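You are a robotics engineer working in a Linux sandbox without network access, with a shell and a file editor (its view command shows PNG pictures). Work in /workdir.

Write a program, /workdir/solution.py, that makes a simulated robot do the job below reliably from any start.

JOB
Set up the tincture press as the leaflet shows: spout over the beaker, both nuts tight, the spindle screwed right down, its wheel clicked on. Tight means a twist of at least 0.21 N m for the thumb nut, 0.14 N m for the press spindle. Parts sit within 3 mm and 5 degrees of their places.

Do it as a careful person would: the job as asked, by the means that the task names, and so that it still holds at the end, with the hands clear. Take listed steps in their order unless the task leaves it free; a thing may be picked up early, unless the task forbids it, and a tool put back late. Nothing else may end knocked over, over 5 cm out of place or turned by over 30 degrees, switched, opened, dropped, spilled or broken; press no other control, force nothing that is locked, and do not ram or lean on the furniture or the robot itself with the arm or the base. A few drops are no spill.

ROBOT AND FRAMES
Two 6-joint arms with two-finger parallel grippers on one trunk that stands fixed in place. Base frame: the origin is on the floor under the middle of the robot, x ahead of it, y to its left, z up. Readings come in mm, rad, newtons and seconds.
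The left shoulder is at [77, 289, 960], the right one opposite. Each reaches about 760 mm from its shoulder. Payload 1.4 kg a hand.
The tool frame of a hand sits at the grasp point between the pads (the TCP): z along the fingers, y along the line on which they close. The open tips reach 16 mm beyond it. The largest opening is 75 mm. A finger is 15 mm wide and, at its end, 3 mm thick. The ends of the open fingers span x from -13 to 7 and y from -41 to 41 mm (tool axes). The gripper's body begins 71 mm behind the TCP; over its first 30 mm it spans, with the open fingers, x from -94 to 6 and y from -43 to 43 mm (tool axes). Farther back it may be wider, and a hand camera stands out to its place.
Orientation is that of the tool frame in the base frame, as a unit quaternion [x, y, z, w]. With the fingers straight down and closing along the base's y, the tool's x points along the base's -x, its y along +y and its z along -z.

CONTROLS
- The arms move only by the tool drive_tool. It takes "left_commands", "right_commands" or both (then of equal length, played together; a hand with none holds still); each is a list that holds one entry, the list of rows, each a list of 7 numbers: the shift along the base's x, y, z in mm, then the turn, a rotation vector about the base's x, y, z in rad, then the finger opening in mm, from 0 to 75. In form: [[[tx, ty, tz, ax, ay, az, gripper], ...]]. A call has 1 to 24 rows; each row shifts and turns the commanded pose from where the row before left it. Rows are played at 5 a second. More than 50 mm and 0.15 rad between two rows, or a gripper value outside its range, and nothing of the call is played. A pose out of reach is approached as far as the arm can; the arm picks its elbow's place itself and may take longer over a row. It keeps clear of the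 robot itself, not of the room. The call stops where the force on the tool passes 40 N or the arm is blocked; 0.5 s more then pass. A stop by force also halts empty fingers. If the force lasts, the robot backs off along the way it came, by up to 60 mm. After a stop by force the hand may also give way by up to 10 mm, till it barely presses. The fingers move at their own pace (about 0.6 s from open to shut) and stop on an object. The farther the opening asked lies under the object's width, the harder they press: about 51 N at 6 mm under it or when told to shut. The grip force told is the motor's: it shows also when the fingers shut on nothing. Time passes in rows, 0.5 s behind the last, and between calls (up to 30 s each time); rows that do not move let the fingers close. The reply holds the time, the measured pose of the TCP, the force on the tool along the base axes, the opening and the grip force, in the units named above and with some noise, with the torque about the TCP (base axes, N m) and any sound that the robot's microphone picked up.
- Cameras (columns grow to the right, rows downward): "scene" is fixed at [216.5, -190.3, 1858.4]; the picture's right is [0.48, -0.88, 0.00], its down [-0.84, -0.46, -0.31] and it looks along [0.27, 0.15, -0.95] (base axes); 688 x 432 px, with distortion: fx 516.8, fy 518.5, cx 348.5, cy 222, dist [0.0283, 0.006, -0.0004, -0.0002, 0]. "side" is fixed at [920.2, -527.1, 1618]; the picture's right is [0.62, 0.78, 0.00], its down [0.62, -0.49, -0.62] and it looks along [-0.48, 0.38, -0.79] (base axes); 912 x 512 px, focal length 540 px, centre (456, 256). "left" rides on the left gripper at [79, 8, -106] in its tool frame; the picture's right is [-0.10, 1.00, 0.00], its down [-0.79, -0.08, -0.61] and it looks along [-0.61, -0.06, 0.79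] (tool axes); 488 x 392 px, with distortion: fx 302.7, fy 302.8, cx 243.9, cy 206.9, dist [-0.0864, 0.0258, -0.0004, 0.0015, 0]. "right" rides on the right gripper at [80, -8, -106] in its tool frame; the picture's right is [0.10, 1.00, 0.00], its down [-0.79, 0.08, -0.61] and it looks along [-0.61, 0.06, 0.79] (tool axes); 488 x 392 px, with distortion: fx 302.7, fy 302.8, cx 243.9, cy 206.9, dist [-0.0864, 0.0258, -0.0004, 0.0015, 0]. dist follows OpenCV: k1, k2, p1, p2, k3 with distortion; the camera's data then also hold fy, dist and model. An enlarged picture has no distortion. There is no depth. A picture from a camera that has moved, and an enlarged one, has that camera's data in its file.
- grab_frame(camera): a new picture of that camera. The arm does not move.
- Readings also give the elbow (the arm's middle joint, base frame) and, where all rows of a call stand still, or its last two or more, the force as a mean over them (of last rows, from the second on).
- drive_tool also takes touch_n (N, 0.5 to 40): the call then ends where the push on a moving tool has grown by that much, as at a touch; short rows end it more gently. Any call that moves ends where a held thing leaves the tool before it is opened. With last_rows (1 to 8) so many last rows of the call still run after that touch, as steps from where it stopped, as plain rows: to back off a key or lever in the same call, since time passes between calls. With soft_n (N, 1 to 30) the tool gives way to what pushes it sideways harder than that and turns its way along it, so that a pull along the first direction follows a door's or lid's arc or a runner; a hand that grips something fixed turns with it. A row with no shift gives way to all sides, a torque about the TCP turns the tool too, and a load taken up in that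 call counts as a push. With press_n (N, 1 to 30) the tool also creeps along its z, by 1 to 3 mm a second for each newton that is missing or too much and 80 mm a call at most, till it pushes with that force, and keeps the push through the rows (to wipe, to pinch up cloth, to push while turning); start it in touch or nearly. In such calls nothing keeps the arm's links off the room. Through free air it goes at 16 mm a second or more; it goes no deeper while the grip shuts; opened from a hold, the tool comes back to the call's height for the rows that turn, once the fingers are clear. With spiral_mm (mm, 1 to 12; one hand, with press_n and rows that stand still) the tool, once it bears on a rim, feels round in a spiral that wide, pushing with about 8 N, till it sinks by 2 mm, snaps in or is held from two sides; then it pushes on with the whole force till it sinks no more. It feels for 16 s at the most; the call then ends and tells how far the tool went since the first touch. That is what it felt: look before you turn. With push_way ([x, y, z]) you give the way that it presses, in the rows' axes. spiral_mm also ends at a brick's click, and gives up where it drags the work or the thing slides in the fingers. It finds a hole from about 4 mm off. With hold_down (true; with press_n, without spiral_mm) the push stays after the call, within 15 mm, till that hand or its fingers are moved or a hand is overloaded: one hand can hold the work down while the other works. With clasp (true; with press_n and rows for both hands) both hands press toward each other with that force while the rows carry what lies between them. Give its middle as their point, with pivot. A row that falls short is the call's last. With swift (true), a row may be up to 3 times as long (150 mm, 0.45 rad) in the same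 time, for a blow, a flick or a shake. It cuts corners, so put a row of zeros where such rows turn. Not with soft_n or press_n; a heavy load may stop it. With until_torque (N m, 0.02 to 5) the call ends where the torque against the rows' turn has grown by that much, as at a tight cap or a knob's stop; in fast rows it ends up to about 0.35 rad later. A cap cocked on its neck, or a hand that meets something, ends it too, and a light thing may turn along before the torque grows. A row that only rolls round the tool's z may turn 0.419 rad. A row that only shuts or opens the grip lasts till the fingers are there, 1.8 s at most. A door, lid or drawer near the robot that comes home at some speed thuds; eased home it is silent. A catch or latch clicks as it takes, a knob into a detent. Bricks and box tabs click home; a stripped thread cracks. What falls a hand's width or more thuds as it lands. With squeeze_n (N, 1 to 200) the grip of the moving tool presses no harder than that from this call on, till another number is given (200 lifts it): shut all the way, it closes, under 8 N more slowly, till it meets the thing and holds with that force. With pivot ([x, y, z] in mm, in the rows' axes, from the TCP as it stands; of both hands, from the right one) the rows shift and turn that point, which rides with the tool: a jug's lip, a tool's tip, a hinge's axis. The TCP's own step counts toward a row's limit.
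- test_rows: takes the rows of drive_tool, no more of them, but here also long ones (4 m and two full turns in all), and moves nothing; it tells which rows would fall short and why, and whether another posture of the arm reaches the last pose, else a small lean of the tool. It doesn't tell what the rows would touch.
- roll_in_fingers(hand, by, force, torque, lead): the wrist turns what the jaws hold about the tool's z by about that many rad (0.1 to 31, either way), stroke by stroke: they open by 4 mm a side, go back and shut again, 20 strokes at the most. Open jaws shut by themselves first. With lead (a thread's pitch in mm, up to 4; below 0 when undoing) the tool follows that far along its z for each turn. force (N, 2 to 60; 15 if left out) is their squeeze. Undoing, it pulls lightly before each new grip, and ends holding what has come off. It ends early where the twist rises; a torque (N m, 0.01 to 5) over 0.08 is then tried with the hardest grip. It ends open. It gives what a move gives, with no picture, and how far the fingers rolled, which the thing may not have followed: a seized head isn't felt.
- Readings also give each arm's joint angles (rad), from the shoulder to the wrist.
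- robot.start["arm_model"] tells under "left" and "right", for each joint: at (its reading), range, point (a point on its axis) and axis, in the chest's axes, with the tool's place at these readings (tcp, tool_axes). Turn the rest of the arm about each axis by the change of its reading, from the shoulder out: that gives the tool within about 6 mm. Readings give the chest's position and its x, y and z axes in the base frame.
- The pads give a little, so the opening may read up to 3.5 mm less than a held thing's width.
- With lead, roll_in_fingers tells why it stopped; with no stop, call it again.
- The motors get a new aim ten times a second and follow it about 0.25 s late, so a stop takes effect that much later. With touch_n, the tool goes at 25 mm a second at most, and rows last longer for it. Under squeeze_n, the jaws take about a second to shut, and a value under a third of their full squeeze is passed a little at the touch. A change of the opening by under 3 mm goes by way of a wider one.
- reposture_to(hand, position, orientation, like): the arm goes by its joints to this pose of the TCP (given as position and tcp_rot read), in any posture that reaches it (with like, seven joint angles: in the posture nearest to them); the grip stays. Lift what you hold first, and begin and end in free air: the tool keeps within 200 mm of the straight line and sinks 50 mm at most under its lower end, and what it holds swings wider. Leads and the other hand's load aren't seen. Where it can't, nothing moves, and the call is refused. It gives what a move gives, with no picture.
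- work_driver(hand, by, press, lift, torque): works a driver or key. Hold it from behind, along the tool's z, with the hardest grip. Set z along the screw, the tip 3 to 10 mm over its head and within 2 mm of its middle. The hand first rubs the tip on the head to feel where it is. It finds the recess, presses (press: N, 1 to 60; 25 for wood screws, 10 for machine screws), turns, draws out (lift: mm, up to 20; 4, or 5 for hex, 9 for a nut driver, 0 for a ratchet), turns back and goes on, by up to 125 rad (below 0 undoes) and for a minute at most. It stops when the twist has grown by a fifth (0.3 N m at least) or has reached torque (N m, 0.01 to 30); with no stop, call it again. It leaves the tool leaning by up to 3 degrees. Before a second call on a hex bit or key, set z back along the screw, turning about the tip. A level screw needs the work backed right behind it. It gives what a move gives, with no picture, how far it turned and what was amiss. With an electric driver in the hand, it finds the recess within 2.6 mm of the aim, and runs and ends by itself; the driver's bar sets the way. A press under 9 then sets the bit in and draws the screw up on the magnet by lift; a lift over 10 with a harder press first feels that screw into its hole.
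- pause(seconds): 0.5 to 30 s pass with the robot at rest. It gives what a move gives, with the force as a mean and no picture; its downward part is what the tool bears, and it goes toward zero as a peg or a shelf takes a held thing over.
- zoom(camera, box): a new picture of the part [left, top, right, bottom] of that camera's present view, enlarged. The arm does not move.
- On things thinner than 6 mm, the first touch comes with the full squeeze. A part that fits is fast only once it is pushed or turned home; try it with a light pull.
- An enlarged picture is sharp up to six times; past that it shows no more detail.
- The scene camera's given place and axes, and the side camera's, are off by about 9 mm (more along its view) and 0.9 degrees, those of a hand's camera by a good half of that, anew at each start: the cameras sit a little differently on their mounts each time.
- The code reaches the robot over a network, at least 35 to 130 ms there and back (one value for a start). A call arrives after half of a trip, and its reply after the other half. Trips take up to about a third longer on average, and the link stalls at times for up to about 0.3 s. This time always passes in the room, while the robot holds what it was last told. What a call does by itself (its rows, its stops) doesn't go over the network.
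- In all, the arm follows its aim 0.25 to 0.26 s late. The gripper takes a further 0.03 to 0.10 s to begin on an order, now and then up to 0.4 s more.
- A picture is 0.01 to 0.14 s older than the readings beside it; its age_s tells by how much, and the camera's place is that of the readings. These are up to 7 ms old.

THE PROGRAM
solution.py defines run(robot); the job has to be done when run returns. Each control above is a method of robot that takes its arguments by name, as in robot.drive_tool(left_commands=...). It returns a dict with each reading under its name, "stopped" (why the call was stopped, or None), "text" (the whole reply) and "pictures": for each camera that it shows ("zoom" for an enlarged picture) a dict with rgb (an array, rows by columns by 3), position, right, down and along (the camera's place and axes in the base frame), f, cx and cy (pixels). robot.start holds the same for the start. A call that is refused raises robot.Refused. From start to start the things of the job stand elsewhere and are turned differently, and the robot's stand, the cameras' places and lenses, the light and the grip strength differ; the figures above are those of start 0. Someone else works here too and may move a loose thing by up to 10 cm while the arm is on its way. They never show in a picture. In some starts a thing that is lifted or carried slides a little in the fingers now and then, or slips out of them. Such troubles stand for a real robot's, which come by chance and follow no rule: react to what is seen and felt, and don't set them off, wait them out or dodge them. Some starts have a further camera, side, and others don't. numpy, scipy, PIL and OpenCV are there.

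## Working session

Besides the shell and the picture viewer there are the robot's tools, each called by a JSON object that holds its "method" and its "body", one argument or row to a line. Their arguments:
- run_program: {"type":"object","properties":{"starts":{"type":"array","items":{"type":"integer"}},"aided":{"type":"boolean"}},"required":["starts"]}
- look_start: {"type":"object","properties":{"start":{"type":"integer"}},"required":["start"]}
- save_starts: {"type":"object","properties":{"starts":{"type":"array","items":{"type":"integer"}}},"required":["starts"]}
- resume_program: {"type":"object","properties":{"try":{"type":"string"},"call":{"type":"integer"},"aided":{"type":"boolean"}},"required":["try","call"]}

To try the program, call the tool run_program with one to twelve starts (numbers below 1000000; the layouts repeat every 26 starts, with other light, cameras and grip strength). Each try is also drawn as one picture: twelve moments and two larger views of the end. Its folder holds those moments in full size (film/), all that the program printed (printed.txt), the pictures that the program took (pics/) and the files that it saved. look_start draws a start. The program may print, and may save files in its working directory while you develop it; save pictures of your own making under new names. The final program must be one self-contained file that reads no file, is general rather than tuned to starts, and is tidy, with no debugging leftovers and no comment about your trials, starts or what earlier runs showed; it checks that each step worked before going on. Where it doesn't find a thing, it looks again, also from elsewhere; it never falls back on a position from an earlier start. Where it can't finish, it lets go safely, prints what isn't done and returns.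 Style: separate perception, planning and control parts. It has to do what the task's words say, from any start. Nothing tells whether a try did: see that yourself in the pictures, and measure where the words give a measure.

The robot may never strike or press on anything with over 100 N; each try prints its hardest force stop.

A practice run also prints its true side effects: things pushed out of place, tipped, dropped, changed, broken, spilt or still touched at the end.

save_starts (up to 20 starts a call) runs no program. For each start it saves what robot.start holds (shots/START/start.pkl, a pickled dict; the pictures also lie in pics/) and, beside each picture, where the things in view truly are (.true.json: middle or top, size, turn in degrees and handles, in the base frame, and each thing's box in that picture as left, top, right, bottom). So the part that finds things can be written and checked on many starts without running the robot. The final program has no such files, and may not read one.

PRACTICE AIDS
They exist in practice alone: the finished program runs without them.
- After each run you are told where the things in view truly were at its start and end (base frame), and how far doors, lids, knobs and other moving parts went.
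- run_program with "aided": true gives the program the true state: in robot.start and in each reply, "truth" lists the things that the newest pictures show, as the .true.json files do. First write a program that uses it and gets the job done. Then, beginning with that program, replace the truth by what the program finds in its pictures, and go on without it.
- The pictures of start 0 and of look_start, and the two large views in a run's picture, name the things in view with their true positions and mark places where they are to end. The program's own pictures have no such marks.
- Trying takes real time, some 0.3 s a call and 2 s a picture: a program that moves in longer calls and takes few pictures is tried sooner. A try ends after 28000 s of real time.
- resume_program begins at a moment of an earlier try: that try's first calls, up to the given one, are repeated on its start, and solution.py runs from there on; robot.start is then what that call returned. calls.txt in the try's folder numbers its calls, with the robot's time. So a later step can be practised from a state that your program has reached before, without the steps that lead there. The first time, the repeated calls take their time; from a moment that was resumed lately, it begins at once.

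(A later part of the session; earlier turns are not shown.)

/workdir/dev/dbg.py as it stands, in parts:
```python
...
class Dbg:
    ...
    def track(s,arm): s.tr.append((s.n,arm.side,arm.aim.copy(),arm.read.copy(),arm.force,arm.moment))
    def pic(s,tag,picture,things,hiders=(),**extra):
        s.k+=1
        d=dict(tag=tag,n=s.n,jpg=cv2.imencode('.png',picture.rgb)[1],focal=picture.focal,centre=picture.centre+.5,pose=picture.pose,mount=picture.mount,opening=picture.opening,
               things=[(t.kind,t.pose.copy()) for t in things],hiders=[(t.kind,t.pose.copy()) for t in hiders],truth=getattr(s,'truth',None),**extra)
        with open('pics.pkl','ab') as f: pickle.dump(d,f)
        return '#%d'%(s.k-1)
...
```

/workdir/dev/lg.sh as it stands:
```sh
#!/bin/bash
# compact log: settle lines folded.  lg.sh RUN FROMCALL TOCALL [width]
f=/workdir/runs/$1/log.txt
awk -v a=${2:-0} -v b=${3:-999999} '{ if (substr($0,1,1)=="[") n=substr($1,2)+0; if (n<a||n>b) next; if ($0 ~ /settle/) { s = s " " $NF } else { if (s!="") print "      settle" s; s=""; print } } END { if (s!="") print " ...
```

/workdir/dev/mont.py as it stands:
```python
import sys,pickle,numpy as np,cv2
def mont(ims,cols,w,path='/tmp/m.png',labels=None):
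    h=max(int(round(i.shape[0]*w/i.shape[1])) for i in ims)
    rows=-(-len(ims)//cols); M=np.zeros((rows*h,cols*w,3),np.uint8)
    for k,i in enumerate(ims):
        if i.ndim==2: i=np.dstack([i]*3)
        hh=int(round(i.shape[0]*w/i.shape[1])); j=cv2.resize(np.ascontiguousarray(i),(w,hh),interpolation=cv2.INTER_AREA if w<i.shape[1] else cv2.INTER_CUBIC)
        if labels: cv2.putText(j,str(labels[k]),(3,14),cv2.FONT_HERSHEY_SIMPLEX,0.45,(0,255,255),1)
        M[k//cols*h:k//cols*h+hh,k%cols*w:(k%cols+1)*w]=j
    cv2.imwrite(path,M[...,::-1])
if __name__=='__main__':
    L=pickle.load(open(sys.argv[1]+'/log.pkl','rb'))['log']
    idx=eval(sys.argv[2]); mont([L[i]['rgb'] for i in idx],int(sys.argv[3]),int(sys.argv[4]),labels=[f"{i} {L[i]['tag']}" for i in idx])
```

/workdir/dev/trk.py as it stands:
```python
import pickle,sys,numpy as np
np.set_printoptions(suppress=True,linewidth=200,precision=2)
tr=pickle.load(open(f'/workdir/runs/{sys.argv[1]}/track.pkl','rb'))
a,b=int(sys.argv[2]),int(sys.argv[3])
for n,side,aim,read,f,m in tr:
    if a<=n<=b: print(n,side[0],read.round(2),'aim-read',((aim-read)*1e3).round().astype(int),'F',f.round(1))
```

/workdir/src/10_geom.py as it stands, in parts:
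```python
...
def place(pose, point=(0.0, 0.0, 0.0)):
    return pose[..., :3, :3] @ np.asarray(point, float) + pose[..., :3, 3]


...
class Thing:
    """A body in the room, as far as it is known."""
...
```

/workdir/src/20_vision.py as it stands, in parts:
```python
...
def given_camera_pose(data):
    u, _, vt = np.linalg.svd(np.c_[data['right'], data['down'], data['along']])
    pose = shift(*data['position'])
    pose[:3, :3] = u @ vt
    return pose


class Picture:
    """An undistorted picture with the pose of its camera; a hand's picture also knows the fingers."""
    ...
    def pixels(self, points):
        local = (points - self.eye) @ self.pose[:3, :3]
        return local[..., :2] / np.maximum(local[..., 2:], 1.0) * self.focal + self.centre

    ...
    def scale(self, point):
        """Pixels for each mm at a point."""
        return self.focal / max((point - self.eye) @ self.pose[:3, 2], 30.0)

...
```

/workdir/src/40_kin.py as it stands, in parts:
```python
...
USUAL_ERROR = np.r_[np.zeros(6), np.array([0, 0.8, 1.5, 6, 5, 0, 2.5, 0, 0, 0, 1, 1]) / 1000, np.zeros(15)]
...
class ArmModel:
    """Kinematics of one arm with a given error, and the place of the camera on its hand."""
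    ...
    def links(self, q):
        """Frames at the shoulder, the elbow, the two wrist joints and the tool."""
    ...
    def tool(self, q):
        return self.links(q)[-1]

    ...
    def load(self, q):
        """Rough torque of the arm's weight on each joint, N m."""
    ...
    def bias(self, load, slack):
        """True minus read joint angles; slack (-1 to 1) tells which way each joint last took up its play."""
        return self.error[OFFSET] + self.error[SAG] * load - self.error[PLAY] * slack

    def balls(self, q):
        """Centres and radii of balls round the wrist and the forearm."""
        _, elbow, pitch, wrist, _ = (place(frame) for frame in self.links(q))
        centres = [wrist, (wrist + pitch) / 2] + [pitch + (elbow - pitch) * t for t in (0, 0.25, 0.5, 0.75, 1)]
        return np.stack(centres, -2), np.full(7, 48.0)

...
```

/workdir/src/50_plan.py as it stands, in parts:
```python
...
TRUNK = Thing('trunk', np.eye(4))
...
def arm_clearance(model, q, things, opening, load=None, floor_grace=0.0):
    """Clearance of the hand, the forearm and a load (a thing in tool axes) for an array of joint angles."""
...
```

View /tmp/m.png

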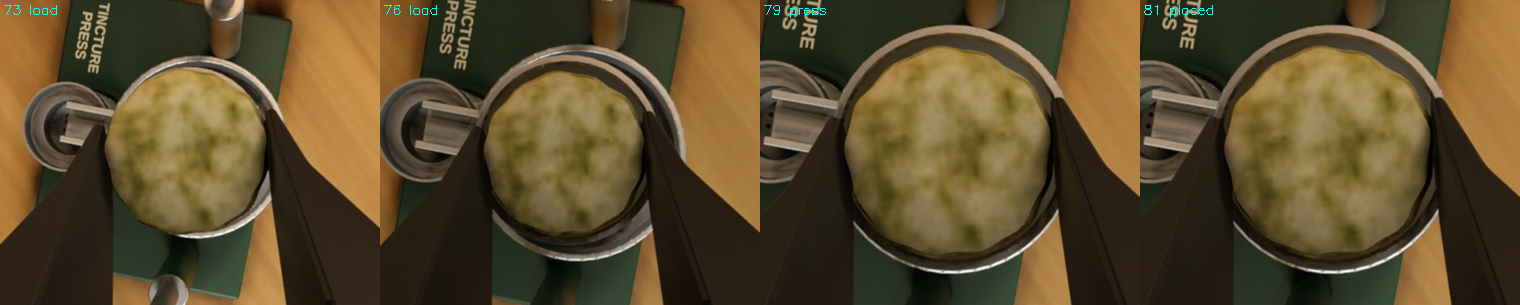

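```bash
cd /workdir; dev/lg.sh 026_start5 446 470 220 | grep -v " check "; python3 dev/trk.py 026_start5 446 458; dev/lg.sh 026_start5 507 600 200 | grep -v " check " | head -30; python3 dev/trk.py 026_start6 803 824
```

```text
[446 t894] press 0.52 drift [-5.6 0.8 5.7 0.3 -1. 0.8] ['#120', '#121']
[446 t894] placed 0.72 [14.1 -2.3 -0.1 -0.3 -0.3 0.7] TRUE [465, -132, 881] [864, 898] y63 t0 #122
[446 t894] DONE ram on the pouch TRUE [465, -132, 881] [864, 898] y63 t0 want [481.7 -128.8 881.]
[446 t894] CHECKPOINT ram 446 cpu 327
[446 t894] transfer sleeve to [485.5 -288.8 748.] lean 0.00
[446 t894] take sleeve right cost 2.35 tilt -58.00 open 37.80 back [0. 0. 45.]
[447 t899] aim right [-0.3 3. -7.9 6.5 -0.2 0.8]
[448 t899] inspect sleeve 0.61 shift [-18.5 1.6 -0.3] at [724.4 -293.5 776.6] lean 1.55 TRUE [721, -301, 777] [748, 806] y49 t0 #123
[450 t902] between 0.43 [4.5 20.2 -0.4 -2. -0. 0.9]
 settle 2.84 2.23 3.57 0.69
[454 t907] width 0.10 19.80
[455 t908] CHECKPOINT setback 455 cpu 329
[455 t908] SETBACK the fingers missed the sleeve
[470 t918] found sleeve 0.65 [778. -301. 750.] l89 of ['sleeve'] #125
[470 t918] take sleeve right cost 0.88 tilt -30.00 open 37.80 back [0. 0. 45.]
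447 r [0.06 1.15 0.89 0.17 1.86 0.14] aim-read [ -4  18   8 -15  -7  -5] F [0.9 0.9 2.5]
449 r [0.07 1.16 1.05 0.05 1.86 0.15] aim-read [  2   7  17 -20   1  -1] F [ 1.  -0.9  1.6]
451 r [0.07 1.16 1.05 0.05 1.87 0.14] aim-read [  2 -17   3  -3   6  -9] F [ 0.1  0.2 -2.5]
452 r [0.07 1.16 1.05 0.06 1.87 0.15] aim-read [  0 -23   1   5   0   3] F [ 1.5  0.7 -2. ]
453 r [0.07 1.16 1.05 0.07 1.87 0.14] aim-read [  1 -18   2  -8   1   0] F [ 2.9  0.6 -1.3]
456 r [0.07 1.1  1.03 0.14 1.87 0.14] aim-read [  1 -17 -18  19   0   0] F [-2.1 -0.2 -2.2]
458 r [-2.21 -0.2   1.65  1.48  1.57 -0.05] aim-read [-10  -9  13   6  -9  -7] F [-0.1 -2.4  1.8]
[507 t990] press 0.46 drift [-3.3 -1.4 -0.6 -0.8 -0.2 0.6] ['#140', '#141']
[507 t990] placed 0.60 [-1.2 -7.1 0.1 1.2 -0.5 -1.4] TRUE [474, -197, 873] [844, 902] y169 t0 #142
[507 t990] DONE first sleeve on its post TRUE [474, -197, 873] [844, 902] y169 t0 want [493.5 -194.1 872.8]
[507 t990] CHECKPOINT sleeve 507 cpu 350
[507 t990] CHECKPOINT setback 507 cpu 351
[507 t990] SETBACK the sleeve is out of reach
[509 t1000] aim right [-89.1 176.4 -45. -4.5 -18.7 -97.4]
[521 t1000] found sleeve 0.64 [778. -301. 750.] l90 of ['sleeve'] #144
[521 t1000] CHECKPOINT setback 521 cpu 366
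[521 t1000] SETBACK the sleeve is out of reach
[522 t1015] aim right [-0.4 12.4 7.2 4. 5.1 7.5]
[534 t1015] found of ['sleeve'] #146
[538 t1015] camera side [4.8 3.7 -10.6 -6.2 -24.6 1.6]
[538 t1015] found of ['sleeve'] #147
[540 t1049] aim right [-2.8 -4.9 10.1 -10.2 -6.8 -3.]
[552 t1049] found of ['sleeve'] #148
[556 t1049] found of ['sleeve'] #149
[562 t1080] found of ['sleeve'] #150
[563 t1087] aim left [-0.3 -16.6 31.4 -18.6 -0.2 -3.7]
[567 t1087] found of ['sleeve'] #151
[573 t1098] found of ['sleeve'] #152
[578 t1105] found of ['sleeve'] #153
[584 t1122] found of ['sleeve'] #154
[587 t1143] aim right [-1.7 -10.9 24.1 -19.2 -9.8 3.5]
[591 t1143] found of ['sleeve'] #155
[596 t1153] found sleeve 0.46 [766. -298. 769.] l1 of ['sleeve'] #156
[596 t1153] transfer sleeve to [446.4 -425.4 748.] lean 0.00
[596 t1153] take sleeve right cost 8.87 tilt -58.00 open 37.80 back [0. 0. 45.]
[597 t1163] aim right [0.8 21.4 -44.7 26.4 2.2 2.8]
[598 t1163] inspect sleeve 0.33 shift [22.9 -10.9 0.4] at [789.1 -308.7 769.6] lean 0.37 TRUE [756, -308, 749] [736, 762] y80 t90 #157
805 l [-2.21 -0.23  1.66  1.43  1.58  0.  ] aim-read [ -9   2  -5  15  -2 -18] F [ 1.3 -0.4 -1.8]
806 r [-0.06  0.43  2.06  0.82  1.56  0.1 ] aim-read [ 10   6  22 -13   7  19] F [-0.1 -0.4  3.2]
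808 r [-0.07  0.54  2.11  0.66  1.56  0.1 ] aim-read [ 9 15  2 -2  8 20] F [-2.  -0.2  2.3]
810 r [-0.08  0.54  2.11  0.66  1.55  0.1 ] aim-read [ 8  0  0  1 -2 22] F [-0.7 -0.3  1. ]
811 r [-0.08  0.54  2.11  0.66  1.55  0.1 ] aim-read [11 -1  0  0  0 22] F [-0.6  0.3  0.4]
813 r [-0.08  0.45  2.08  0.77  1.55  0.09] aim-read [  4 -12  -6  11  -1  11] F [ 0.3 -0.1 -3.2]
817 r [ 0.82  0.9   1.33  1.19  1.59 -0.09] aim-read [  46   60  -39 -125    6   -7] F [-11.5 -20.6   7. ]
819 r [ 0.82  0.91  1.32  1.2   1.59 -0.09] aim-read [  45   93  -15 -204   -1   -1] F [ -6.6 -15.9  12.1]
820 r [ 0.81  0.9   1.32  1.23  1.59 -0.09] aim-read [  5   6   1 -25   2   1] F [-3.5 -4.4  0.8]
822 r [ 0.81  0.84  1.28  1.32  1.59 -0.09] aim-read [  3  -7 -19  21   0   2] F [-1.8 -1.  -2.3]
824 r [-2.17 -0.22  1.66  1.35  1.59 -0.02] aim-read [-14   5 -10  18   1  -4] F [-0.3 -1.3 -0.4]
```

View /workdir/runs/026_start6/film.png

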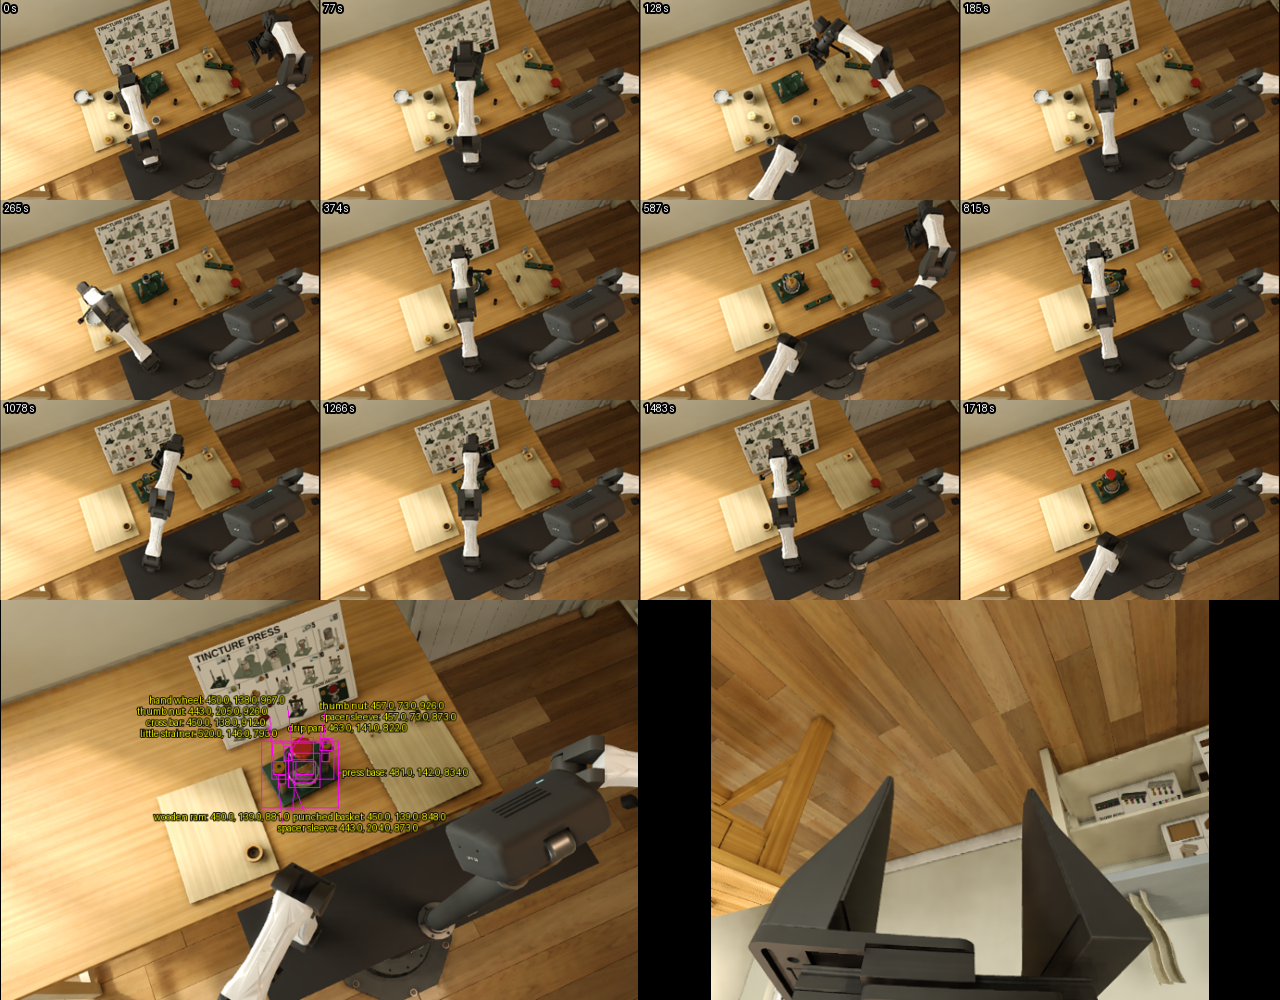

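```bash
cd /workdir; export OMP_NUM_THREADS=1; sed -n 1,60p dev/ld.py | cut -c1-220; cat > /tmp/t3.py <<'E'
import sys; sys.argv=['x']
exec(open('/workdir/dev/ld.py').read().split("if __name__")[0])
st=pickle.load(open('/workdir/runs/026_start6/ck_815.pkl','rb'))
e,m,*_=st['arms']['right']; model=ArmModel('right',e,m)
th=[Thing(k,p) for k,p in st['things']]
tr=pickle.load(open('/workdir/runs/026_start6/track.pkl','rb'))
for t in tr:
  if t[0] in (817,819,822):
    q=t[3]+model.bias(model.load(t[3]),0)
    T=model.tool(q); print(t[0],'tool',place(T),'axes x',T[:3,0].round(2),'z',T[:3,2].round(2),'cam',place(T@m))
    print([place(f).round() for f in model.links(q)])
    for x in th+[TRUNK]:
        c=arm_clearance(model,q,[x],56)
        if c<49: print('  ',x.kind,c)
E
python3 /tmp/t3.py
```

```text
import glob,pickle,sys,os,time,json
sys.path.insert(0,'/workdir/dev')
NODBG=1
exec(''.join(open(f).read() for f in sorted(glob.glob('/workdir/src/*.py'))))
from mont import mont
np.set_printoptions(suppress=True,linewidth=200,precision=2)
class _N:
    def __getattr__(s,k): return lambda *a,**k:None
D=_N()
def rundir(r):
    return r if os.path.isdir(str(r)) else '/workdir/runs/%s'%r if os.path.isdir('/workdir/runs/%s'%r) else sorted(glob.glob('/workdir/runs/%s*'%r))[-1]
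def pics(r):
    out=[]
    with open(rundir(r)+'/pics.pkl','rb') as f:
        while True:
            try: d=pickle.load(f)
            except EOFError: return out
            out.append(d)
def P(d): return Picture(cv2.imdecode(d['jpg'],1),d['focal'],d['centre'],d['pose'],d['mount'],d['opening'])
def TH(l): return [Thing(k,p) for k,p in l]
def overlay(pic,things,hiders=(),k=2,col=(0,255,255),im=None):
    if im is None: im=cv2.resize(pic.rgb,None,fx=k,fy=k,interpolation=cv2.INTER_CUBIC)
    if things:
        u=np.round((pic.pixels(visible_edges(pic,things,hiders,spacing=4)[0])+.5)*k-.5).astype(int)
        for x,y in u: im[max(y-1,0):y+1,max(x-1,0):x+1]=col
    return im
def show(r,idx,cols=3,w=488,raw=False):
    L=pics(r); idx=[i for i in idx if i<len(L)]
    mont([overlay(P(L[i]),[] if raw else TH(L[i]['things']),TH(L[i]['hiders'])) for i in idx],cols,w,labels=['%d %s'%(i,L[i]['tag']) for i in idx])
def ck(r,n):
    st=pickle.load(open(rundir(r)+'/ck_%d.pkl'%n,'rb')); things=TH(st['things']); models={s:ArmModel(s,a[0],a[1]) for s,a in st['arms'].items()}
    return st,things,[things[i] for i in st['press']],models
if __name__=='__main__':
    a=sys.argv; show(a[1],eval(a[2]),int(a[3]) if len(a)>3 else 3,int(a[4]) if len(a)>4 else 488,len(a)>5)
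817 tool [304.44 -61.73 807.62] axes x [-0.62 -0.72  0.31] z [-0.21 -0.23 -0.95] cam [ 281.81 -103.29  936.27]
[array([  77., -288.,  960.]), array([ 221., -138., 1124.]), array([ 383.,   26., 1020.]), array([368.,   8., 950.]), array([304., -62., 808.])]
   board 43.19392632276026
   bar 41.23139684889145
   nut 38.88588073298675
819 tool [304.13 -61.75 807.65] axes x [-0.62 -0.71  0.32] z [-0.22 -0.24 -0.95] cam [ 282.03 -102.47  936.67]
[array([  77., -288.,  960.]), array([ 222., -137., 1122.]), array([ 384.,   27., 1019.]), array([368.,   9., 949.]), array([304., -62., 808.])]
   base 48.73774456353155
   board 43.2857620092401
   bar 40.186952056753114
   nut 37.833026745589734
822 tool [302.8  -66.19 846.94] axes x [-0.62 -0.71  0.33] z [-0.23 -0.24 -0.94] cam [ 281.77 -105.92  976.44]
[array([  77., -288.,  960.]), array([ 215., -146., 1135.]), array([ 385.,   24., 1057.]), array([368.,   6., 987.]), array([303., -66., 847.])]
```

```bash
cd /workdir; export OMP_NUM_THREADS=1; cat > /tmp/t4.py <<'E'
import sys; sys.argv=['x']
exec(open('/workdir/dev/ld.py').read().split("if __name__")[0])
ims=[]
for s in range(16):
    st=pickle.load(open(f'/workdir/shots/{s}/start.pkl','rb'))
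    if 'side' not in st['pictures']: continue
    d=st['pictures']['side']; pic=Picture(d['rgb'],d['f'],(d['cx'],d['cy']),given_camera_pose(d))
    for side in ('left','right'):
        q=np.array(st[f'{side}_joint angles'])[[0,1,3,4,5,6]]; m=ArmModel(side,0*USUAL_ERROR)
        w=place(m.links(q)[3]); u=pic.pixels(w); sc=pic.scale(w); h=int(190*sc)
        x,y=int(u[0]),int(u[1])
        if x-h<0 or y-h<0 or x+h>912 or y+h>512: continue
        k=400/(2*h); im=cv2.resize(d['rgb'][y-h:y+h,x-h:x+h],(400,400),interpolation=cv2.INTER_CUBIC)
        im=np.clip((im/255.)**0.6*255,0,255).astype(np.uint8)
        c,r=m.balls(q); c=np.vstack([c[:3],place(m.tool(q),(-44,0,-185))])
        for p,rr in zip(c,(48,48,48,56)):
            v=(pic.pixels(p)-[x-h,y-h])*k; cv2.circle(im,(int(v[0]),int(v[1])),int(rr*pic.scale(p)*k),(0,255,255),1)
        v=(pic.pixels(place(m.links(q)[3],(-95,0,0)))-[x-h,y-h])*k; cv2.circle(im,(int(v[0]),int(v[1])),3,(255,0,0),-1)
        ims.append(im)
print(len(ims)); mont(ims[:8],4,400)
E
python3 /tmp/t4.py
```

```text
9
```

View /tmp/m.png

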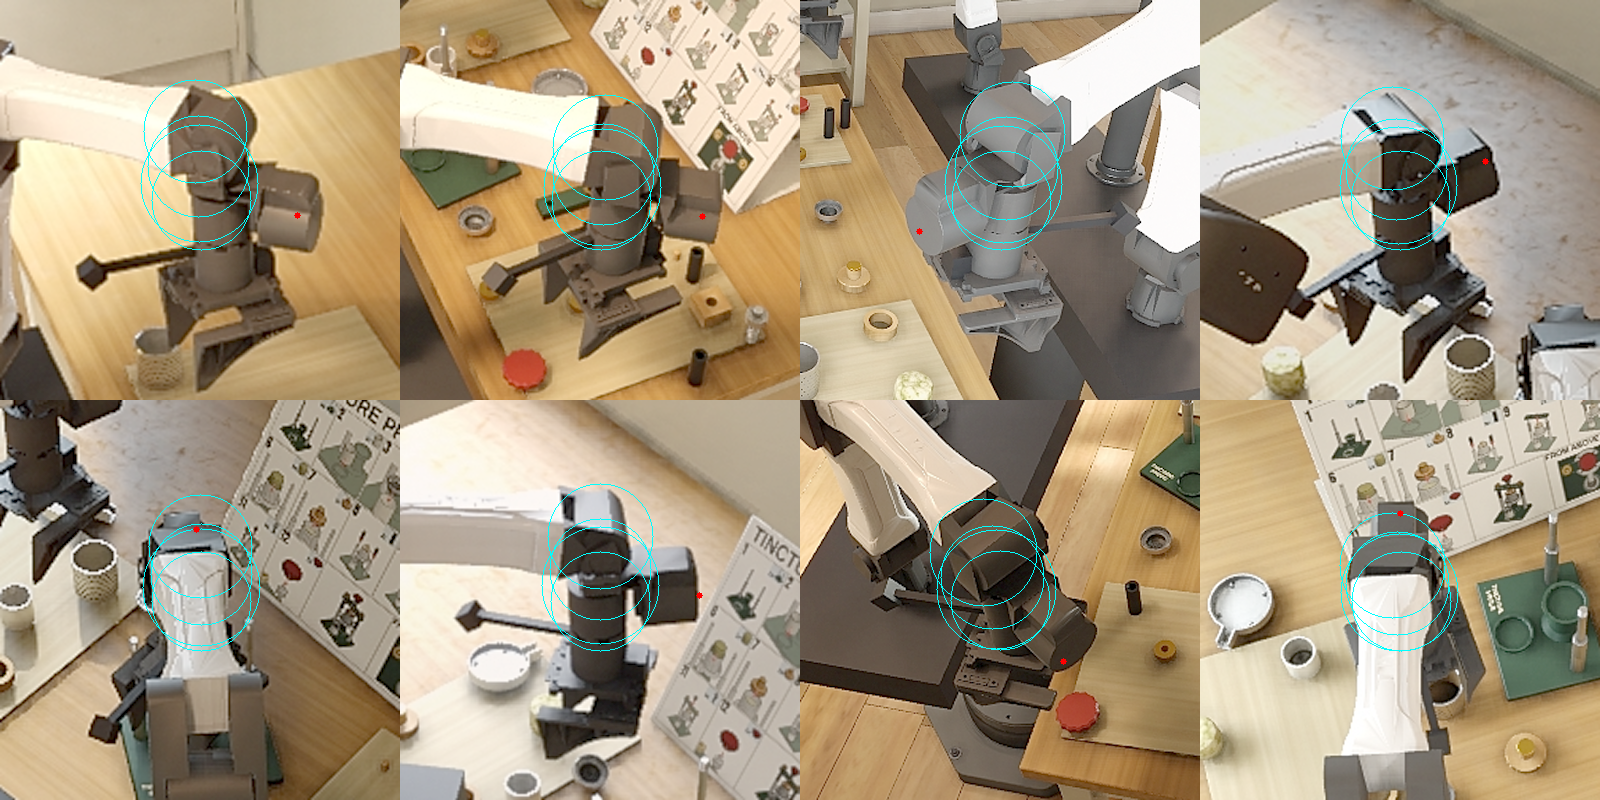

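```bash
cd /workdir; python3 dev/ld.py 026_start5 "123,157" 2 600; cat src/20_vision.py | sed -n 95,278p
```

```text
        across = np.maximum(c * c * xx + 2 * c * s * xy + s * s * yy, 0)
        strength = np.sqrt(across)
        before, here, after = strength[:, :-2], strength[:, 1:-1], strength[:, 2:]
        peak = (here >= before) & (here > after)
        offset = steps[1:-1] + peak * 0.5 * (before - after) / np.minimum(before - 2 * here + after, -1e-6)
        quality = (across / (across + 1) * (across / (xx + yy + 1e-4)) ** 3)[:, 1:-1]
        weight = peak * quality * np.exp(-0.5 * (offset / width) ** 2)
        best = np.arange(len(pixels)), weight.argmax(1)
        return offset[best], weight[best]


def visible_edges(picture, things, hiders=(), spacing=5.0):
    """Points and directions of those edges of the things that the picture can show."""
    points, tangents = [], []
    for thing in things:
        step = 1.5 ** round(np.log(spacing / picture.scale(place(thing.pose))) / np.log(1.5))
        p, t = thing.shape.outline(place(inverse(thing.pose), picture.eye), step)
        points.append(apply(thing.pose, p))
        tangents.append(t @ thing.pose[:3, :3].T)
    points, tangents = np.vstack(points), np.vstack(tangents)
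    seen = picture.shows(picture.pixels(points))
    for thing in (*things, *hiders):
        back = inverse(thing.pose)
        seen[seen] = ~thing.shape.hides(apply(back, points[seen]), place(back, picture.eye))
    if picture.mount is not None:
        to_tool = picture.mount @ inverse(picture.pose)
        seen &= ~behind_fingers(apply(to_tool, points), picture.mount[:3, 3], picture.opening)
    return points[seen], tangents[seen]


def edge_normals(picture, points, tangents):
    pixels = picture.pixels(points)
    along = picture.pixels(points + 0.1 * tangents) - pixels
    return pixels, along[:, ::-1] * [1, -1] / (norm(along, axis=1, keepdims=True) + 1e-12)


def moved(things, move):
    return [Thing(thing.kind, move @ thing.pose) for thing in things]


def fit(pictures, things, frame, doubt, hiders=(), widths=(6, 4, 2.5, 1.5, 1.2)):
    """The rigid motion that lays the things' edges on those of the pictures, and how well they lie (0 to 1).

    things may also hold a list for each picture. doubt holds the expected size of the three turns
    and three shifts, in the axes of frame.
    """
    prior = np.diag(1 / np.array(doubt, float) ** 2)
    groups = things if isinstance(things[0], list) else [things] * len(pictures)
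    change, to_frame, score = np.eye(4), inverse(frame), 0.0
    for width in widths:
        start = frame @ change @ to_frame
        edges = [(picture, *visible_edges(picture, moved(group, start), hiders))
                 for picture, group in zip(pictures, groups)]
        edges = [entry for entry in edges if len(entry[1]) >= 8]
        if not edges:
            return np.eye(4), 0.0
        for _ in range(3):
            since = frame @ change @ to_frame @ inverse(start)
            matrix, vector, weights = prior.copy(), -prior @ as_vector(change), []
            for picture, points, tangents in edges:
                points = apply(since, points)
                pixels, normals = edge_normals(picture, points, tangents @ since[:3, :3].T)
                offset, weight = picture.nearest_edges(pixels, normals, width)
                slope = np.c_[normals * picture.focal, -((pixels - picture.centre) * normals).sum(1)]
                slope /= ((points - picture.eye) @ picture.pose[:3, 2])[:, None]
                slope = slope @ (to_frame @ picture.pose)[:3, :3].T
                jacobian = np.c_[np.cross(apply(to_frame, points), slope), slope]
                trust = weight / (2 * width) ** 2
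                matrix += jacobian.T @ (jacobian * trust[:, None])
                vector += jacobian.T @ (trust * offset)
                weights.append(weight)
            change = motion(np.linalg.solve(matrix, vector)) @ change
            score = float(np.concatenate(weights).mean())
    return frame @ change @ to_frame, score


def slide_search(picture, things, reach, hiders=(), level=True):
    """The shift (level, or across the view), up to reach mm, under which the edges match best, and that match."""
    points, tangents = visible_edges(picture, things, hiders)
    if len(points) < 8:
        return np.eye(4), 0.0
    middle = points.mean(0)
    span = int(reach * picture.scale(middle)) + 1
    pixels, normals = edge_normals(picture, points, tangents)
    pixels = np.round(pixels).astype(int)
    turns = np.round(np.arctan2(normals[:, 1], normals[:, 0]) / np.pi * DIRECTIONS).astype(int) % DIRECTIONS
    low, high = pixels.min(0) - span, pixels.max(0) + span + 1
    start, stop = np.maximum(low, 0), np.minimum(high, picture.size)
    window = np.zeros((DIRECTIONS, *(high - low)[::-1]), np.float32)
    for k, edge_map in enumerate(picture.edge_maps):
        window[k, start[1] - low[1]:stop[1] - low[1], start[0] - low[0]:stop[0] - low[0]] = \
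            edge_map[start[1]:stop[1], start[0]:stop[0]]
    total = np.zeros((2 * span + 1, 2 * span + 1), np.float32)
    for (x, y), k in zip(pixels - low - span, turns):
        total += window[k, y:y + 2 * span + 1, x:x + 2 * span + 1]
    y, x = np.unravel_index(total.argmax(), total.shape)
    if level:
        offset = picture.on_level(picture.pixels(middle) + [x - span, y - span], middle[2]) - middle
    else:
        offset = picture.pose[:3, :2] @ [x - span, y - span] / picture.scale(middle)
    return shift(*offset), float(total.max()) / len(points)


def refine(picture, thing, doubt=(0.005, 0.005, 0.1, 5, 5, 2), hiders=(), widths=(4, 2.5, 1.5, 1.2)):
    """(score, thing) after fitting it to the picture."""
    move, score = fit([picture], [thing], shift(*thing.middle), doubt, hiders, widths)
    return score, Thing(thing.kind, move @ thing.pose)


def slid(picture, thing, reach, hiders=()):
    """(score, thing) after the level shift that matches best."""
    move, score = slide_search(picture, [thing], reach, hiders)
    return score, Thing(thing.kind, move @ thing.pose)


def best_of(found):
    return max(found, key=lambda entry: entry[0])


def best_turn(picture, part, hiders):
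    """The part, turned about the vertical so that the most of its edges are met; in doubt it is turned least."""
    middle, found = place(part.pose) if part.kind == 'pan' else part.middle, []
    for turn in np.radians(np.arange(-16, 17, 4) if part.kind in ('bar', *REVERSIBLE) else np.arange(-180, 180, 4)):
        score, thing = slid(picture, Thing(part.kind, turned_about(middle, turn * UP) @ part.pose), 6, hiders)
        evidence = (score - 0.1) * len(visible_edges(picture, [thing], hiders)[0])
        found.append((evidence * (1 - 0.03 * min(abs(turn), 1)), thing))
    return best_of(found)[1]


def locate(picture, part, things, reach):
    """(score, thing) of a loose part within reach of its supposed place among the things."""
    hiders = [thing for thing in things if thing.kind != 'board' and norm(thing.middle - part.middle) < 300]
    part = best_of(slid(picture, look, reach, hiders) for look in part.looks)[1]
    if not part.shape.symmetric or abs(part.pose[2, 2]) < 0.7:
        part = best_of(slid(picture, look, 3, hiders) for look in best_turn(picture, part, hiders).looks)[1]
    guesses = [rest(part, things, tipping=False)]
    if part.kind == 'nut' and abs(part.pose[2, 2]) > 0.7:
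        guesses.append(rest(reversed_part(part), things, tipping=False))
    for x, y in ((0, 0), (5, 0), (-5, 0), (0, 5), (0, -5), (9, 0), (-9, 0), (0, 9), (0, -9)):
        pose = rest(Thing(part.kind, shift(x, y) @ part.pose), things)
        if all(norm(as_vector(inverse(other) @ pose) / [0.1, 0.1, 0.1, 99, 99, 4]) > 1 for other in guesses):
            guesses.append(pose)
    found = []
    for pose in guesses:
        thing = slid(picture, Thing(part.kind, pose), 12, hiders)[1]
        score, thing = refine(picture, thing, (0.04, 0.04, 0.1, 4, 4, 2), hiders, (6, 4, 2.5, 1.5, 1.2))
        seen, whole = (len(visible_edges(picture, [thing], others)[0]) for others in (hiders, ()))
        unrest = norm(as_vector(inverse(thing.pose) @ rest(thing, things)) / [0.3, 0.3, 99, 99, 99, 8])
        unlikely = 0.04 * min(unrest, 1) + 0.07 * (thing.pose[2, 2] < -0.7)
        found.append((score * np.sqrt(seen / max(whole, 1)) - unlikely, thing))
    return best_of(found)


def locate_placed(picture, part, hiders, reach=8):
    """(score, thing) of a part that sits on the press, perhaps somewhat askew."""
    guesses = [part] + [moved([look], slide_search(picture, [look], reach, hiders, level=False)[0])[0]
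                        for look in part.looks]
    found = [refine(picture, guess, (0.04, 0.04, 0.06, 1.5, 1.5, 2.5), hiders, (6, 4, 2.5, 1.5, 1.2))
             for guess in guesses]
    return best_of(found) if best_of(found)[0] > found[0][0] + 0.03 else found[0]


def locate_held(picture, part, tool, hiders=(), loose=False):
    """Pose of a part between the fingers, and how well it fits; a loose one may have swung far round the pads."""
    pads = tool @ shift(z=8)
    best = part.pose, 0.0
    for swing, look in [(None, part), *itertools.product((0.0, -0.2, 0.2, -0.45, 0.45) if loose else (0.0,), part.looks)]:
        guess = pads @ spin('y', swing or 0.0) @ inverse(pads) @ look.pose
        if swing is not None:
            guess = slide_search(picture, [Thing(part.kind, guess)], 7, hiders, level=False)[0] @ guess
        move, score = fit([picture], [Thing(part.kind, guess)], pads, (0.03, 0.06, 0.03, 2, 1.5, 2), hiders)
        if score > best[1] + (0.08 if swing else 0.01):
            best = move @ guess, score
    return best


def measure_mount(pictures, openings):
    """The camera's true pose in the tool frame from pictures of its fingers (posed in tool axes), and the match."""
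    mount, mirror = pictures[0].pose, np.diag([1.0, -1.0, 1.0, 1.0])
    fingers = [[Thing('finger', side @ shift(y=opening / 2)) for side in (np.eye(4), mirror)] for opening in openings]
    move, score = fit(pictures, fingers, mount, [0.007] * 3 + [3, 3, 8], widths=(25, 18, 12, 8, 5, 3, 2, 1.5))
    return inverse(move) @ mount, score
```

View /tmp/m.png

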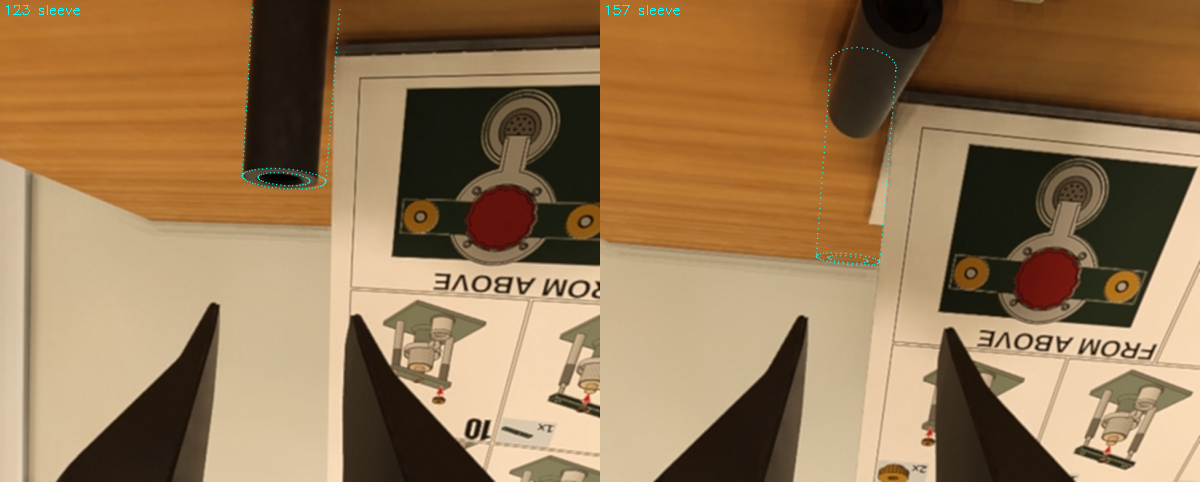

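```bash
cd /workdir; dev/lg.sh 026_start2 223 345 170 | grep -vE " check | press 0| aim | load 0" | head -70
```

```text
[223 t497] placed 0.49 [13.8 41.5 23.1 -1.2 0.2 0.1] TRUE [408, -134, 822] [810, 833] y-92 t0 #62
[223 t497] DONE pan on the pedestal TRUE [408, -134, 822] [810, 833] y-92 t0 want [405.1 -130.6 821.5]
[223 t497] CHECKPOINT pan 223 cpu 243
[223 t497] take basket left cost 0.72 tilt -30.00 open 75.00 back [0. 0. 45.]
[225 t503] inspect basket 0.66 shift [-0.4 2. 0.4] at [462.6 142.5 776.7] lean 0.58 TRUE [469, 134, 776] [748, 804] y175 t0 #63
[227 t505] between 0.65 [-1.6 11.1 -0. -1.3 -0.2 -0.6]
 settle 0.74
[228 t507] width 57.40 58
[230 t508] bring 2.88 0.00
 settle 8.59 7.09 6.67 5.30 3.40 4.72
[241 t527] hover [5. 12.1 -33.1 -4.7 -0.1 10.9]
[242 t528] entered [-1.7 10.4 7.8 -2.6 0.2 2.]
[243 t529] lowered [-1.6 9.3 7.1 -2.3 0.1 1.2] [-1.4 2.4 2.4]
[245 t529] inserted [27.6 49.3 8.9 -3.2 1.4 4.6]
 settle 11.05 9.16 7.96 7.75 5.62 4.09
[255 t540] hover [-1.5 16.4 17.1 -3.6 0.7 9.4]
[256 t541] entered [1.2 12.8 7.8 -3.3 0.3 3.8]
[257 t542] lowered [-4.6 -4.9 5.5 0.9 -1.5 1.] [1.1 -0.5 3.]
[259 t542] inserted [35.6 65.7 7.9 -1.3 -0.7 4.1]
 settle 6.23 5.62 5.73 5.53 4.71 4.04
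[269 t554] hover [17.8 0.3 -16.9 -1.7 -0.2 11.7]
[270 t555] entered [3.3 7. 0.1 -1.7 -1.3 2.4]
[271 t556] lowered [1.7 4.5 1.5 -0.8 -1.5 1.6] [1.4 -2.9 4.8]
[273 t556] inserted [-4.1 -4.1 5. -1.9 -1.2 4.8]
 settle 5.61 5.67 4.97 3.95 3.96 3.96
[283 t566] hover [2.3 7.2 14.6 -3.8 1. 8.6]
[284 t567] entered [4.3 4.2 -3.3 -3.1 0.2 3.5]
[285 t568] lowered [0.6 2.1 0.9 -1.8 -0.3 2.1] [0.2 0.3 5.9]
[287 t568] inserted [7.9 -1. 1.9 -3. 2.4 5.4]
 settle 9.58 7.97 7.14 6.14 5.84 5.71
[297 t579] hover [-5.2 -1.8 12. -2. -0.5 10.4]
[298 t580] entered [2.2 9.6 4.7 -3.2 0.5 3.7]
[299 t581] lowered [1.2 3.8 3.5 -2.4 -0.4 3.2] [2.7 -1.2 5.6]
[300 t586] wiggled [-1.4 -2.8 1. -1.3 -0.1 4.3]
[301 t587] lowered [-2.6 -1.9 0.8 -1.3 -0.4 3.4] [-6. 4.5 2.2]
[302 t593] wiggled [-0.5 -12.7 -5.7 1.3 -1.5 3.4]
[303 t593] lowered [-1.2 -10.8 -4.1 0.9 -1.3 2.1] [-0.1 -1.5 3.]
[305 t593] inserted [35.4 54.7 6. -3.2 2.3 5.2]
 settle 2.76 2.04 1.40 1.42 1.65 0.89
[314 t604] hover [-1.9 7.4 34.5 -1.3 0.5 12.2]
[315 t605] entered [-0.2 -5. 1.3 -1.1 -1.7 8.7]
[316 t606] lowered [-0.2 -5.2 1.3 -0.9 -1.8 8.8] [-4.4 3.5 3.]
[317 t612] wiggled [-3.6 -11.3 0.4 0.2 -1.6 9.9]
[318 t612] lowered [-3.4 -9.7 0.5 -0. -1.5 9.1] [-8.1 7.1 1.8]
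[320 t612] inserted [-8.8 -17.7 1.9 3.5 -5.2 12.9]
[321 t615] CHECKPOINT setback 321 cpu 262
[321 t615] SETBACK the basket does not go in
[322 t616] pull 1.85 [-2.3 1.8 -5.]
[341 t646] placed 0.42 [-49.9 102.9 -2358.3 -5.8 5. 6.9] TRUE [418, -138, 851] [819, 883] y138 t7 #104
[341 t646] CHECKPOINT setback 341 cpu 273
[341 t646] SETBACK the basket does not sit right
```

```bash
cd /workdir; dev/lg.sh 026_start6 325 420 170 | grep -vE " check | press 0| aim |STOP" | cut -c1-150| head -70
```

```text
[325 t591] take bar left cost 3.72 tilt 12.00 open 48 back [0. 0. 45.]
[328 t601] inspect bar 0.81 shift [0.1 -0.1 2.2] at [331.8 29.9 752.7] lean 0.09 TRUE [332, 32, 750] [740, 761] y-89 t0 #115
[330 t605] between 0.81 [-8.8 0.7 -4.7 -0.5 1.1 0.3]
 settle 1.41 0.55
[332 t608] width 30.00 30
[334 t609] load 0.80 [0.8 1.8 -2.4 -0.1 -0.1 -0.1] w 30.00 #116
[334 t609] bring 4.27 0.00
[337 t619] load 0.72 [-0.1 -1. -0.8 -0.2 0. 0.1] w 30.00 #117
 settle 17.60 16.95 16.72 16.87 16.66 17.97
[345 t628] hover [-43.6 25.6 -24.2 -1.1 -16.7 28.]
[346 t630] entered [-60.6 31.2 -28.5 -1.6 -18.6 25.3]
[347 t637] felt [-57.8 27.9 -40.5 0. -19.3 19.6] [-0.8 -0.4 0.5] the left tool went since the first touch: [0.2, -0.8, -6.0] | stopped in row 12 (left
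[348 t639] lowered [-46.2 -18.5 -32.2 2.8 -18.1 14.8] [1.8 0.9 12.1]
[349 t644] wiggled [-41. -18. -42. 3.7 -16.4 14.6]
[350 t646] lowered [-29.2 -21.5 -43.4 4.1 -16.3 13.5] [-1.7 -1. 11.3]
[351 t652] wiggled [-41.5 -23. -43.3 5.5 -16.5 14.]
[352 t653] lowered [-37.2 -29.9 -45. 6.4 -16.7 13.1] [-0.8 -2.2 11.9]
[353 t658] wiggled [-35.5 -30.5 -46.1 7.8 -16.9 14.]
[354 t660] lowered [-27.8 -32.8 -46.4 7.8 -16.7 12.7] [-1. -1.6 10.8]
[355 t660] load 0.69 [5.9 -248.1 -6.7 0.5 -0. 0.6] w 30.00 #120
[356 t660] inserted [-20.2 207. -42.8 7.3 -17.1 13.]
[358 t664] load 0.70 [-1.2 -0.1 -0.9 -0.1 -0. 0.1] w 30.00 #123
 settle 17.99 17.85 18.13 17.63 17.54 18.31
[366 t675] hover [-44.7 16.7 -23.7 -1. -17.9 27.1]
[367 t677] entered [-48.2 15.9 -26. -0.9 -18.7 26.7]
[368 t682] felt [-46.2 8.7 -32.9 0. -19.3 21.3] [0.6 -1. 1.2] the left tool went since the first touch: [-0.1, -1.0, -5.7] | stopped in row 12 (left h
[369 t684] lowered [-36.1 -23.8 -35.4 2.3 -17.5 14.6] [-5.9 0.2 9.1]
[370 t689] wiggled [-35. -29. -39.9 5. -16.4 15.]
[371 t691] lowered [-34.1 -44.5 -41.4 6.5 -17.1 13.6] [0.6 -0.3 10.1]
[372 t697] wiggled [-37.8 -44.7 -38.5 8.3 -16.8 14.1]
[373 t698] lowered [-38. -44.6 -38.5 8.3 -16.7 12.9] [-1.6 0.1 9.3]
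[374 t704] wiggled [-35.9 -47.6 -41.6 9.4 -16.5 13.7]
[375 t706] lowered [-37.1 -49.6 -42.8 9.8 -16.4 12.7] [-2.3 -1.1 9.1]
[376 t706] load 0.66 [5.2 -256. 2.6 -0.6 -0. 1.7] w 30.00 #126
[377 t706] inserted [-26.5 197.9 -48.1 9.5 -17.6 13.2]
[379 t710] load 0.66 [2.6 -0.3 2.4 -0.1 -0. 0.1] w 30.00 #129
 settle 18.52 18.41 18.18 17.98 18.34 18.49
[387 t721] hover [-58. 24.9 -21.3 -0.4 -18.1 24.9]
[388 t723] entered [-62.7 25.6 -22.9 -0.6 -19.2 24.5]
[389 t725] lowered [-38.4 -55.1 -34.5 5.7 -18. 18.7] [-8.9 1.8 11.5]
[390 t730] wiggled [-35.4 -26.9 -38.7 5.2 -16.6 17.1]
[391 t732] lowered [-22.7 -44.3 -47. 7. -17. 15.1] [-4.5 1. 8.4]
[392 t738] wiggled [-23.2 -34.8 -43.1 7.1 -16.3 15.]
[393 t740] lowered [-23.6 -49.5 -46.5 8.3 -17. 13.3] [-2.4 0.8 8.3]
[394 t745] wiggled [-28.2 -51. -44.7 8.5 -16.8 14.3]
[395 t747] lowered [-26.6 -52.9 -46.1 8.7 -16.9 13.2] [-6.6 -0.9 7.5]
[396 t747] load 0.65 [-6. -259.2 3.1 -0. 0. 1.9] w 30.00 #132
[397 t747] inserted [-23.9 193.4 -52. 5.7 -17.9 15.5]
[399 t750] load 0.67 [-1.7 -3.4 -2.2 0.1 -0. 0.1] w 30.00 #135
 settle 5.53 2.03 0.54
[403 t758] hover [19.3 -0.2 -1.2 -0.4 -0. 30.6]
[404 t759] entered [5.3 -13.2 -3.1 0.7 -0.7 29.2]
[405 t764] felt [-23.1 -35.8 -6.7 0.6 -1.8 3.6] [-0.4 0.1 1.] the left tool went since the first touch: [-0.2, 0.4, -26.0] | stopped in row 12 (left h
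[406 t765] lowered [-2.9 -27.8 -4.2 -0. -1.1 4.1] [2.4 5.1 0.3]
[407 t771] wiggled [-0.1 -28.4 -1.5 -0.1 -1.2 3.]
[408 t772] lowered [-0.1 -28.4 -2.1 0.2 -1.4 3.1] [-3.6 3.2 2.5]
[409 t777] wiggled [0.3 -30. -3.1 0.3 -1.3 2.7]
[410 t778] lowered [-1.6 -27.8 -3.9 0.2 -1.2 3.1] [-8. 0.9 2.8]
[411 t784] wiggled [-0.5 -28.2 -1.4 0.3 -1.5 3.3]
[412 t785] lowered [-1.1 -26.7 -1.3 0.2 -1.3 3.] [-6.5 1.7 2.8]
[413 t785] load 0.67 [1.1 -21.3 -4.7 -0.1 -0. 0.2] w 30.00 #138
[414 t785] inserted [-2.7 -7.5 0.8 -0.6 0.6 2.1]
[419 t789] placed 0.73 [-1. -6.5 7.3 1. 0.1 -0.] TRUE [450, 138, 912] [902, 923] y96 t0 #143
[419 t789] DONE bar on the posts TRUE [450, 138, 912] [902, 923] y96 t0 want [450.7 135.2 912.3]
[419 t789] CHECKPOINT bar 419 cpu 257
[419 t789] take nut left cost 3.89 tilt -15.00 open 47.60 back [0. 0. 45.]
```

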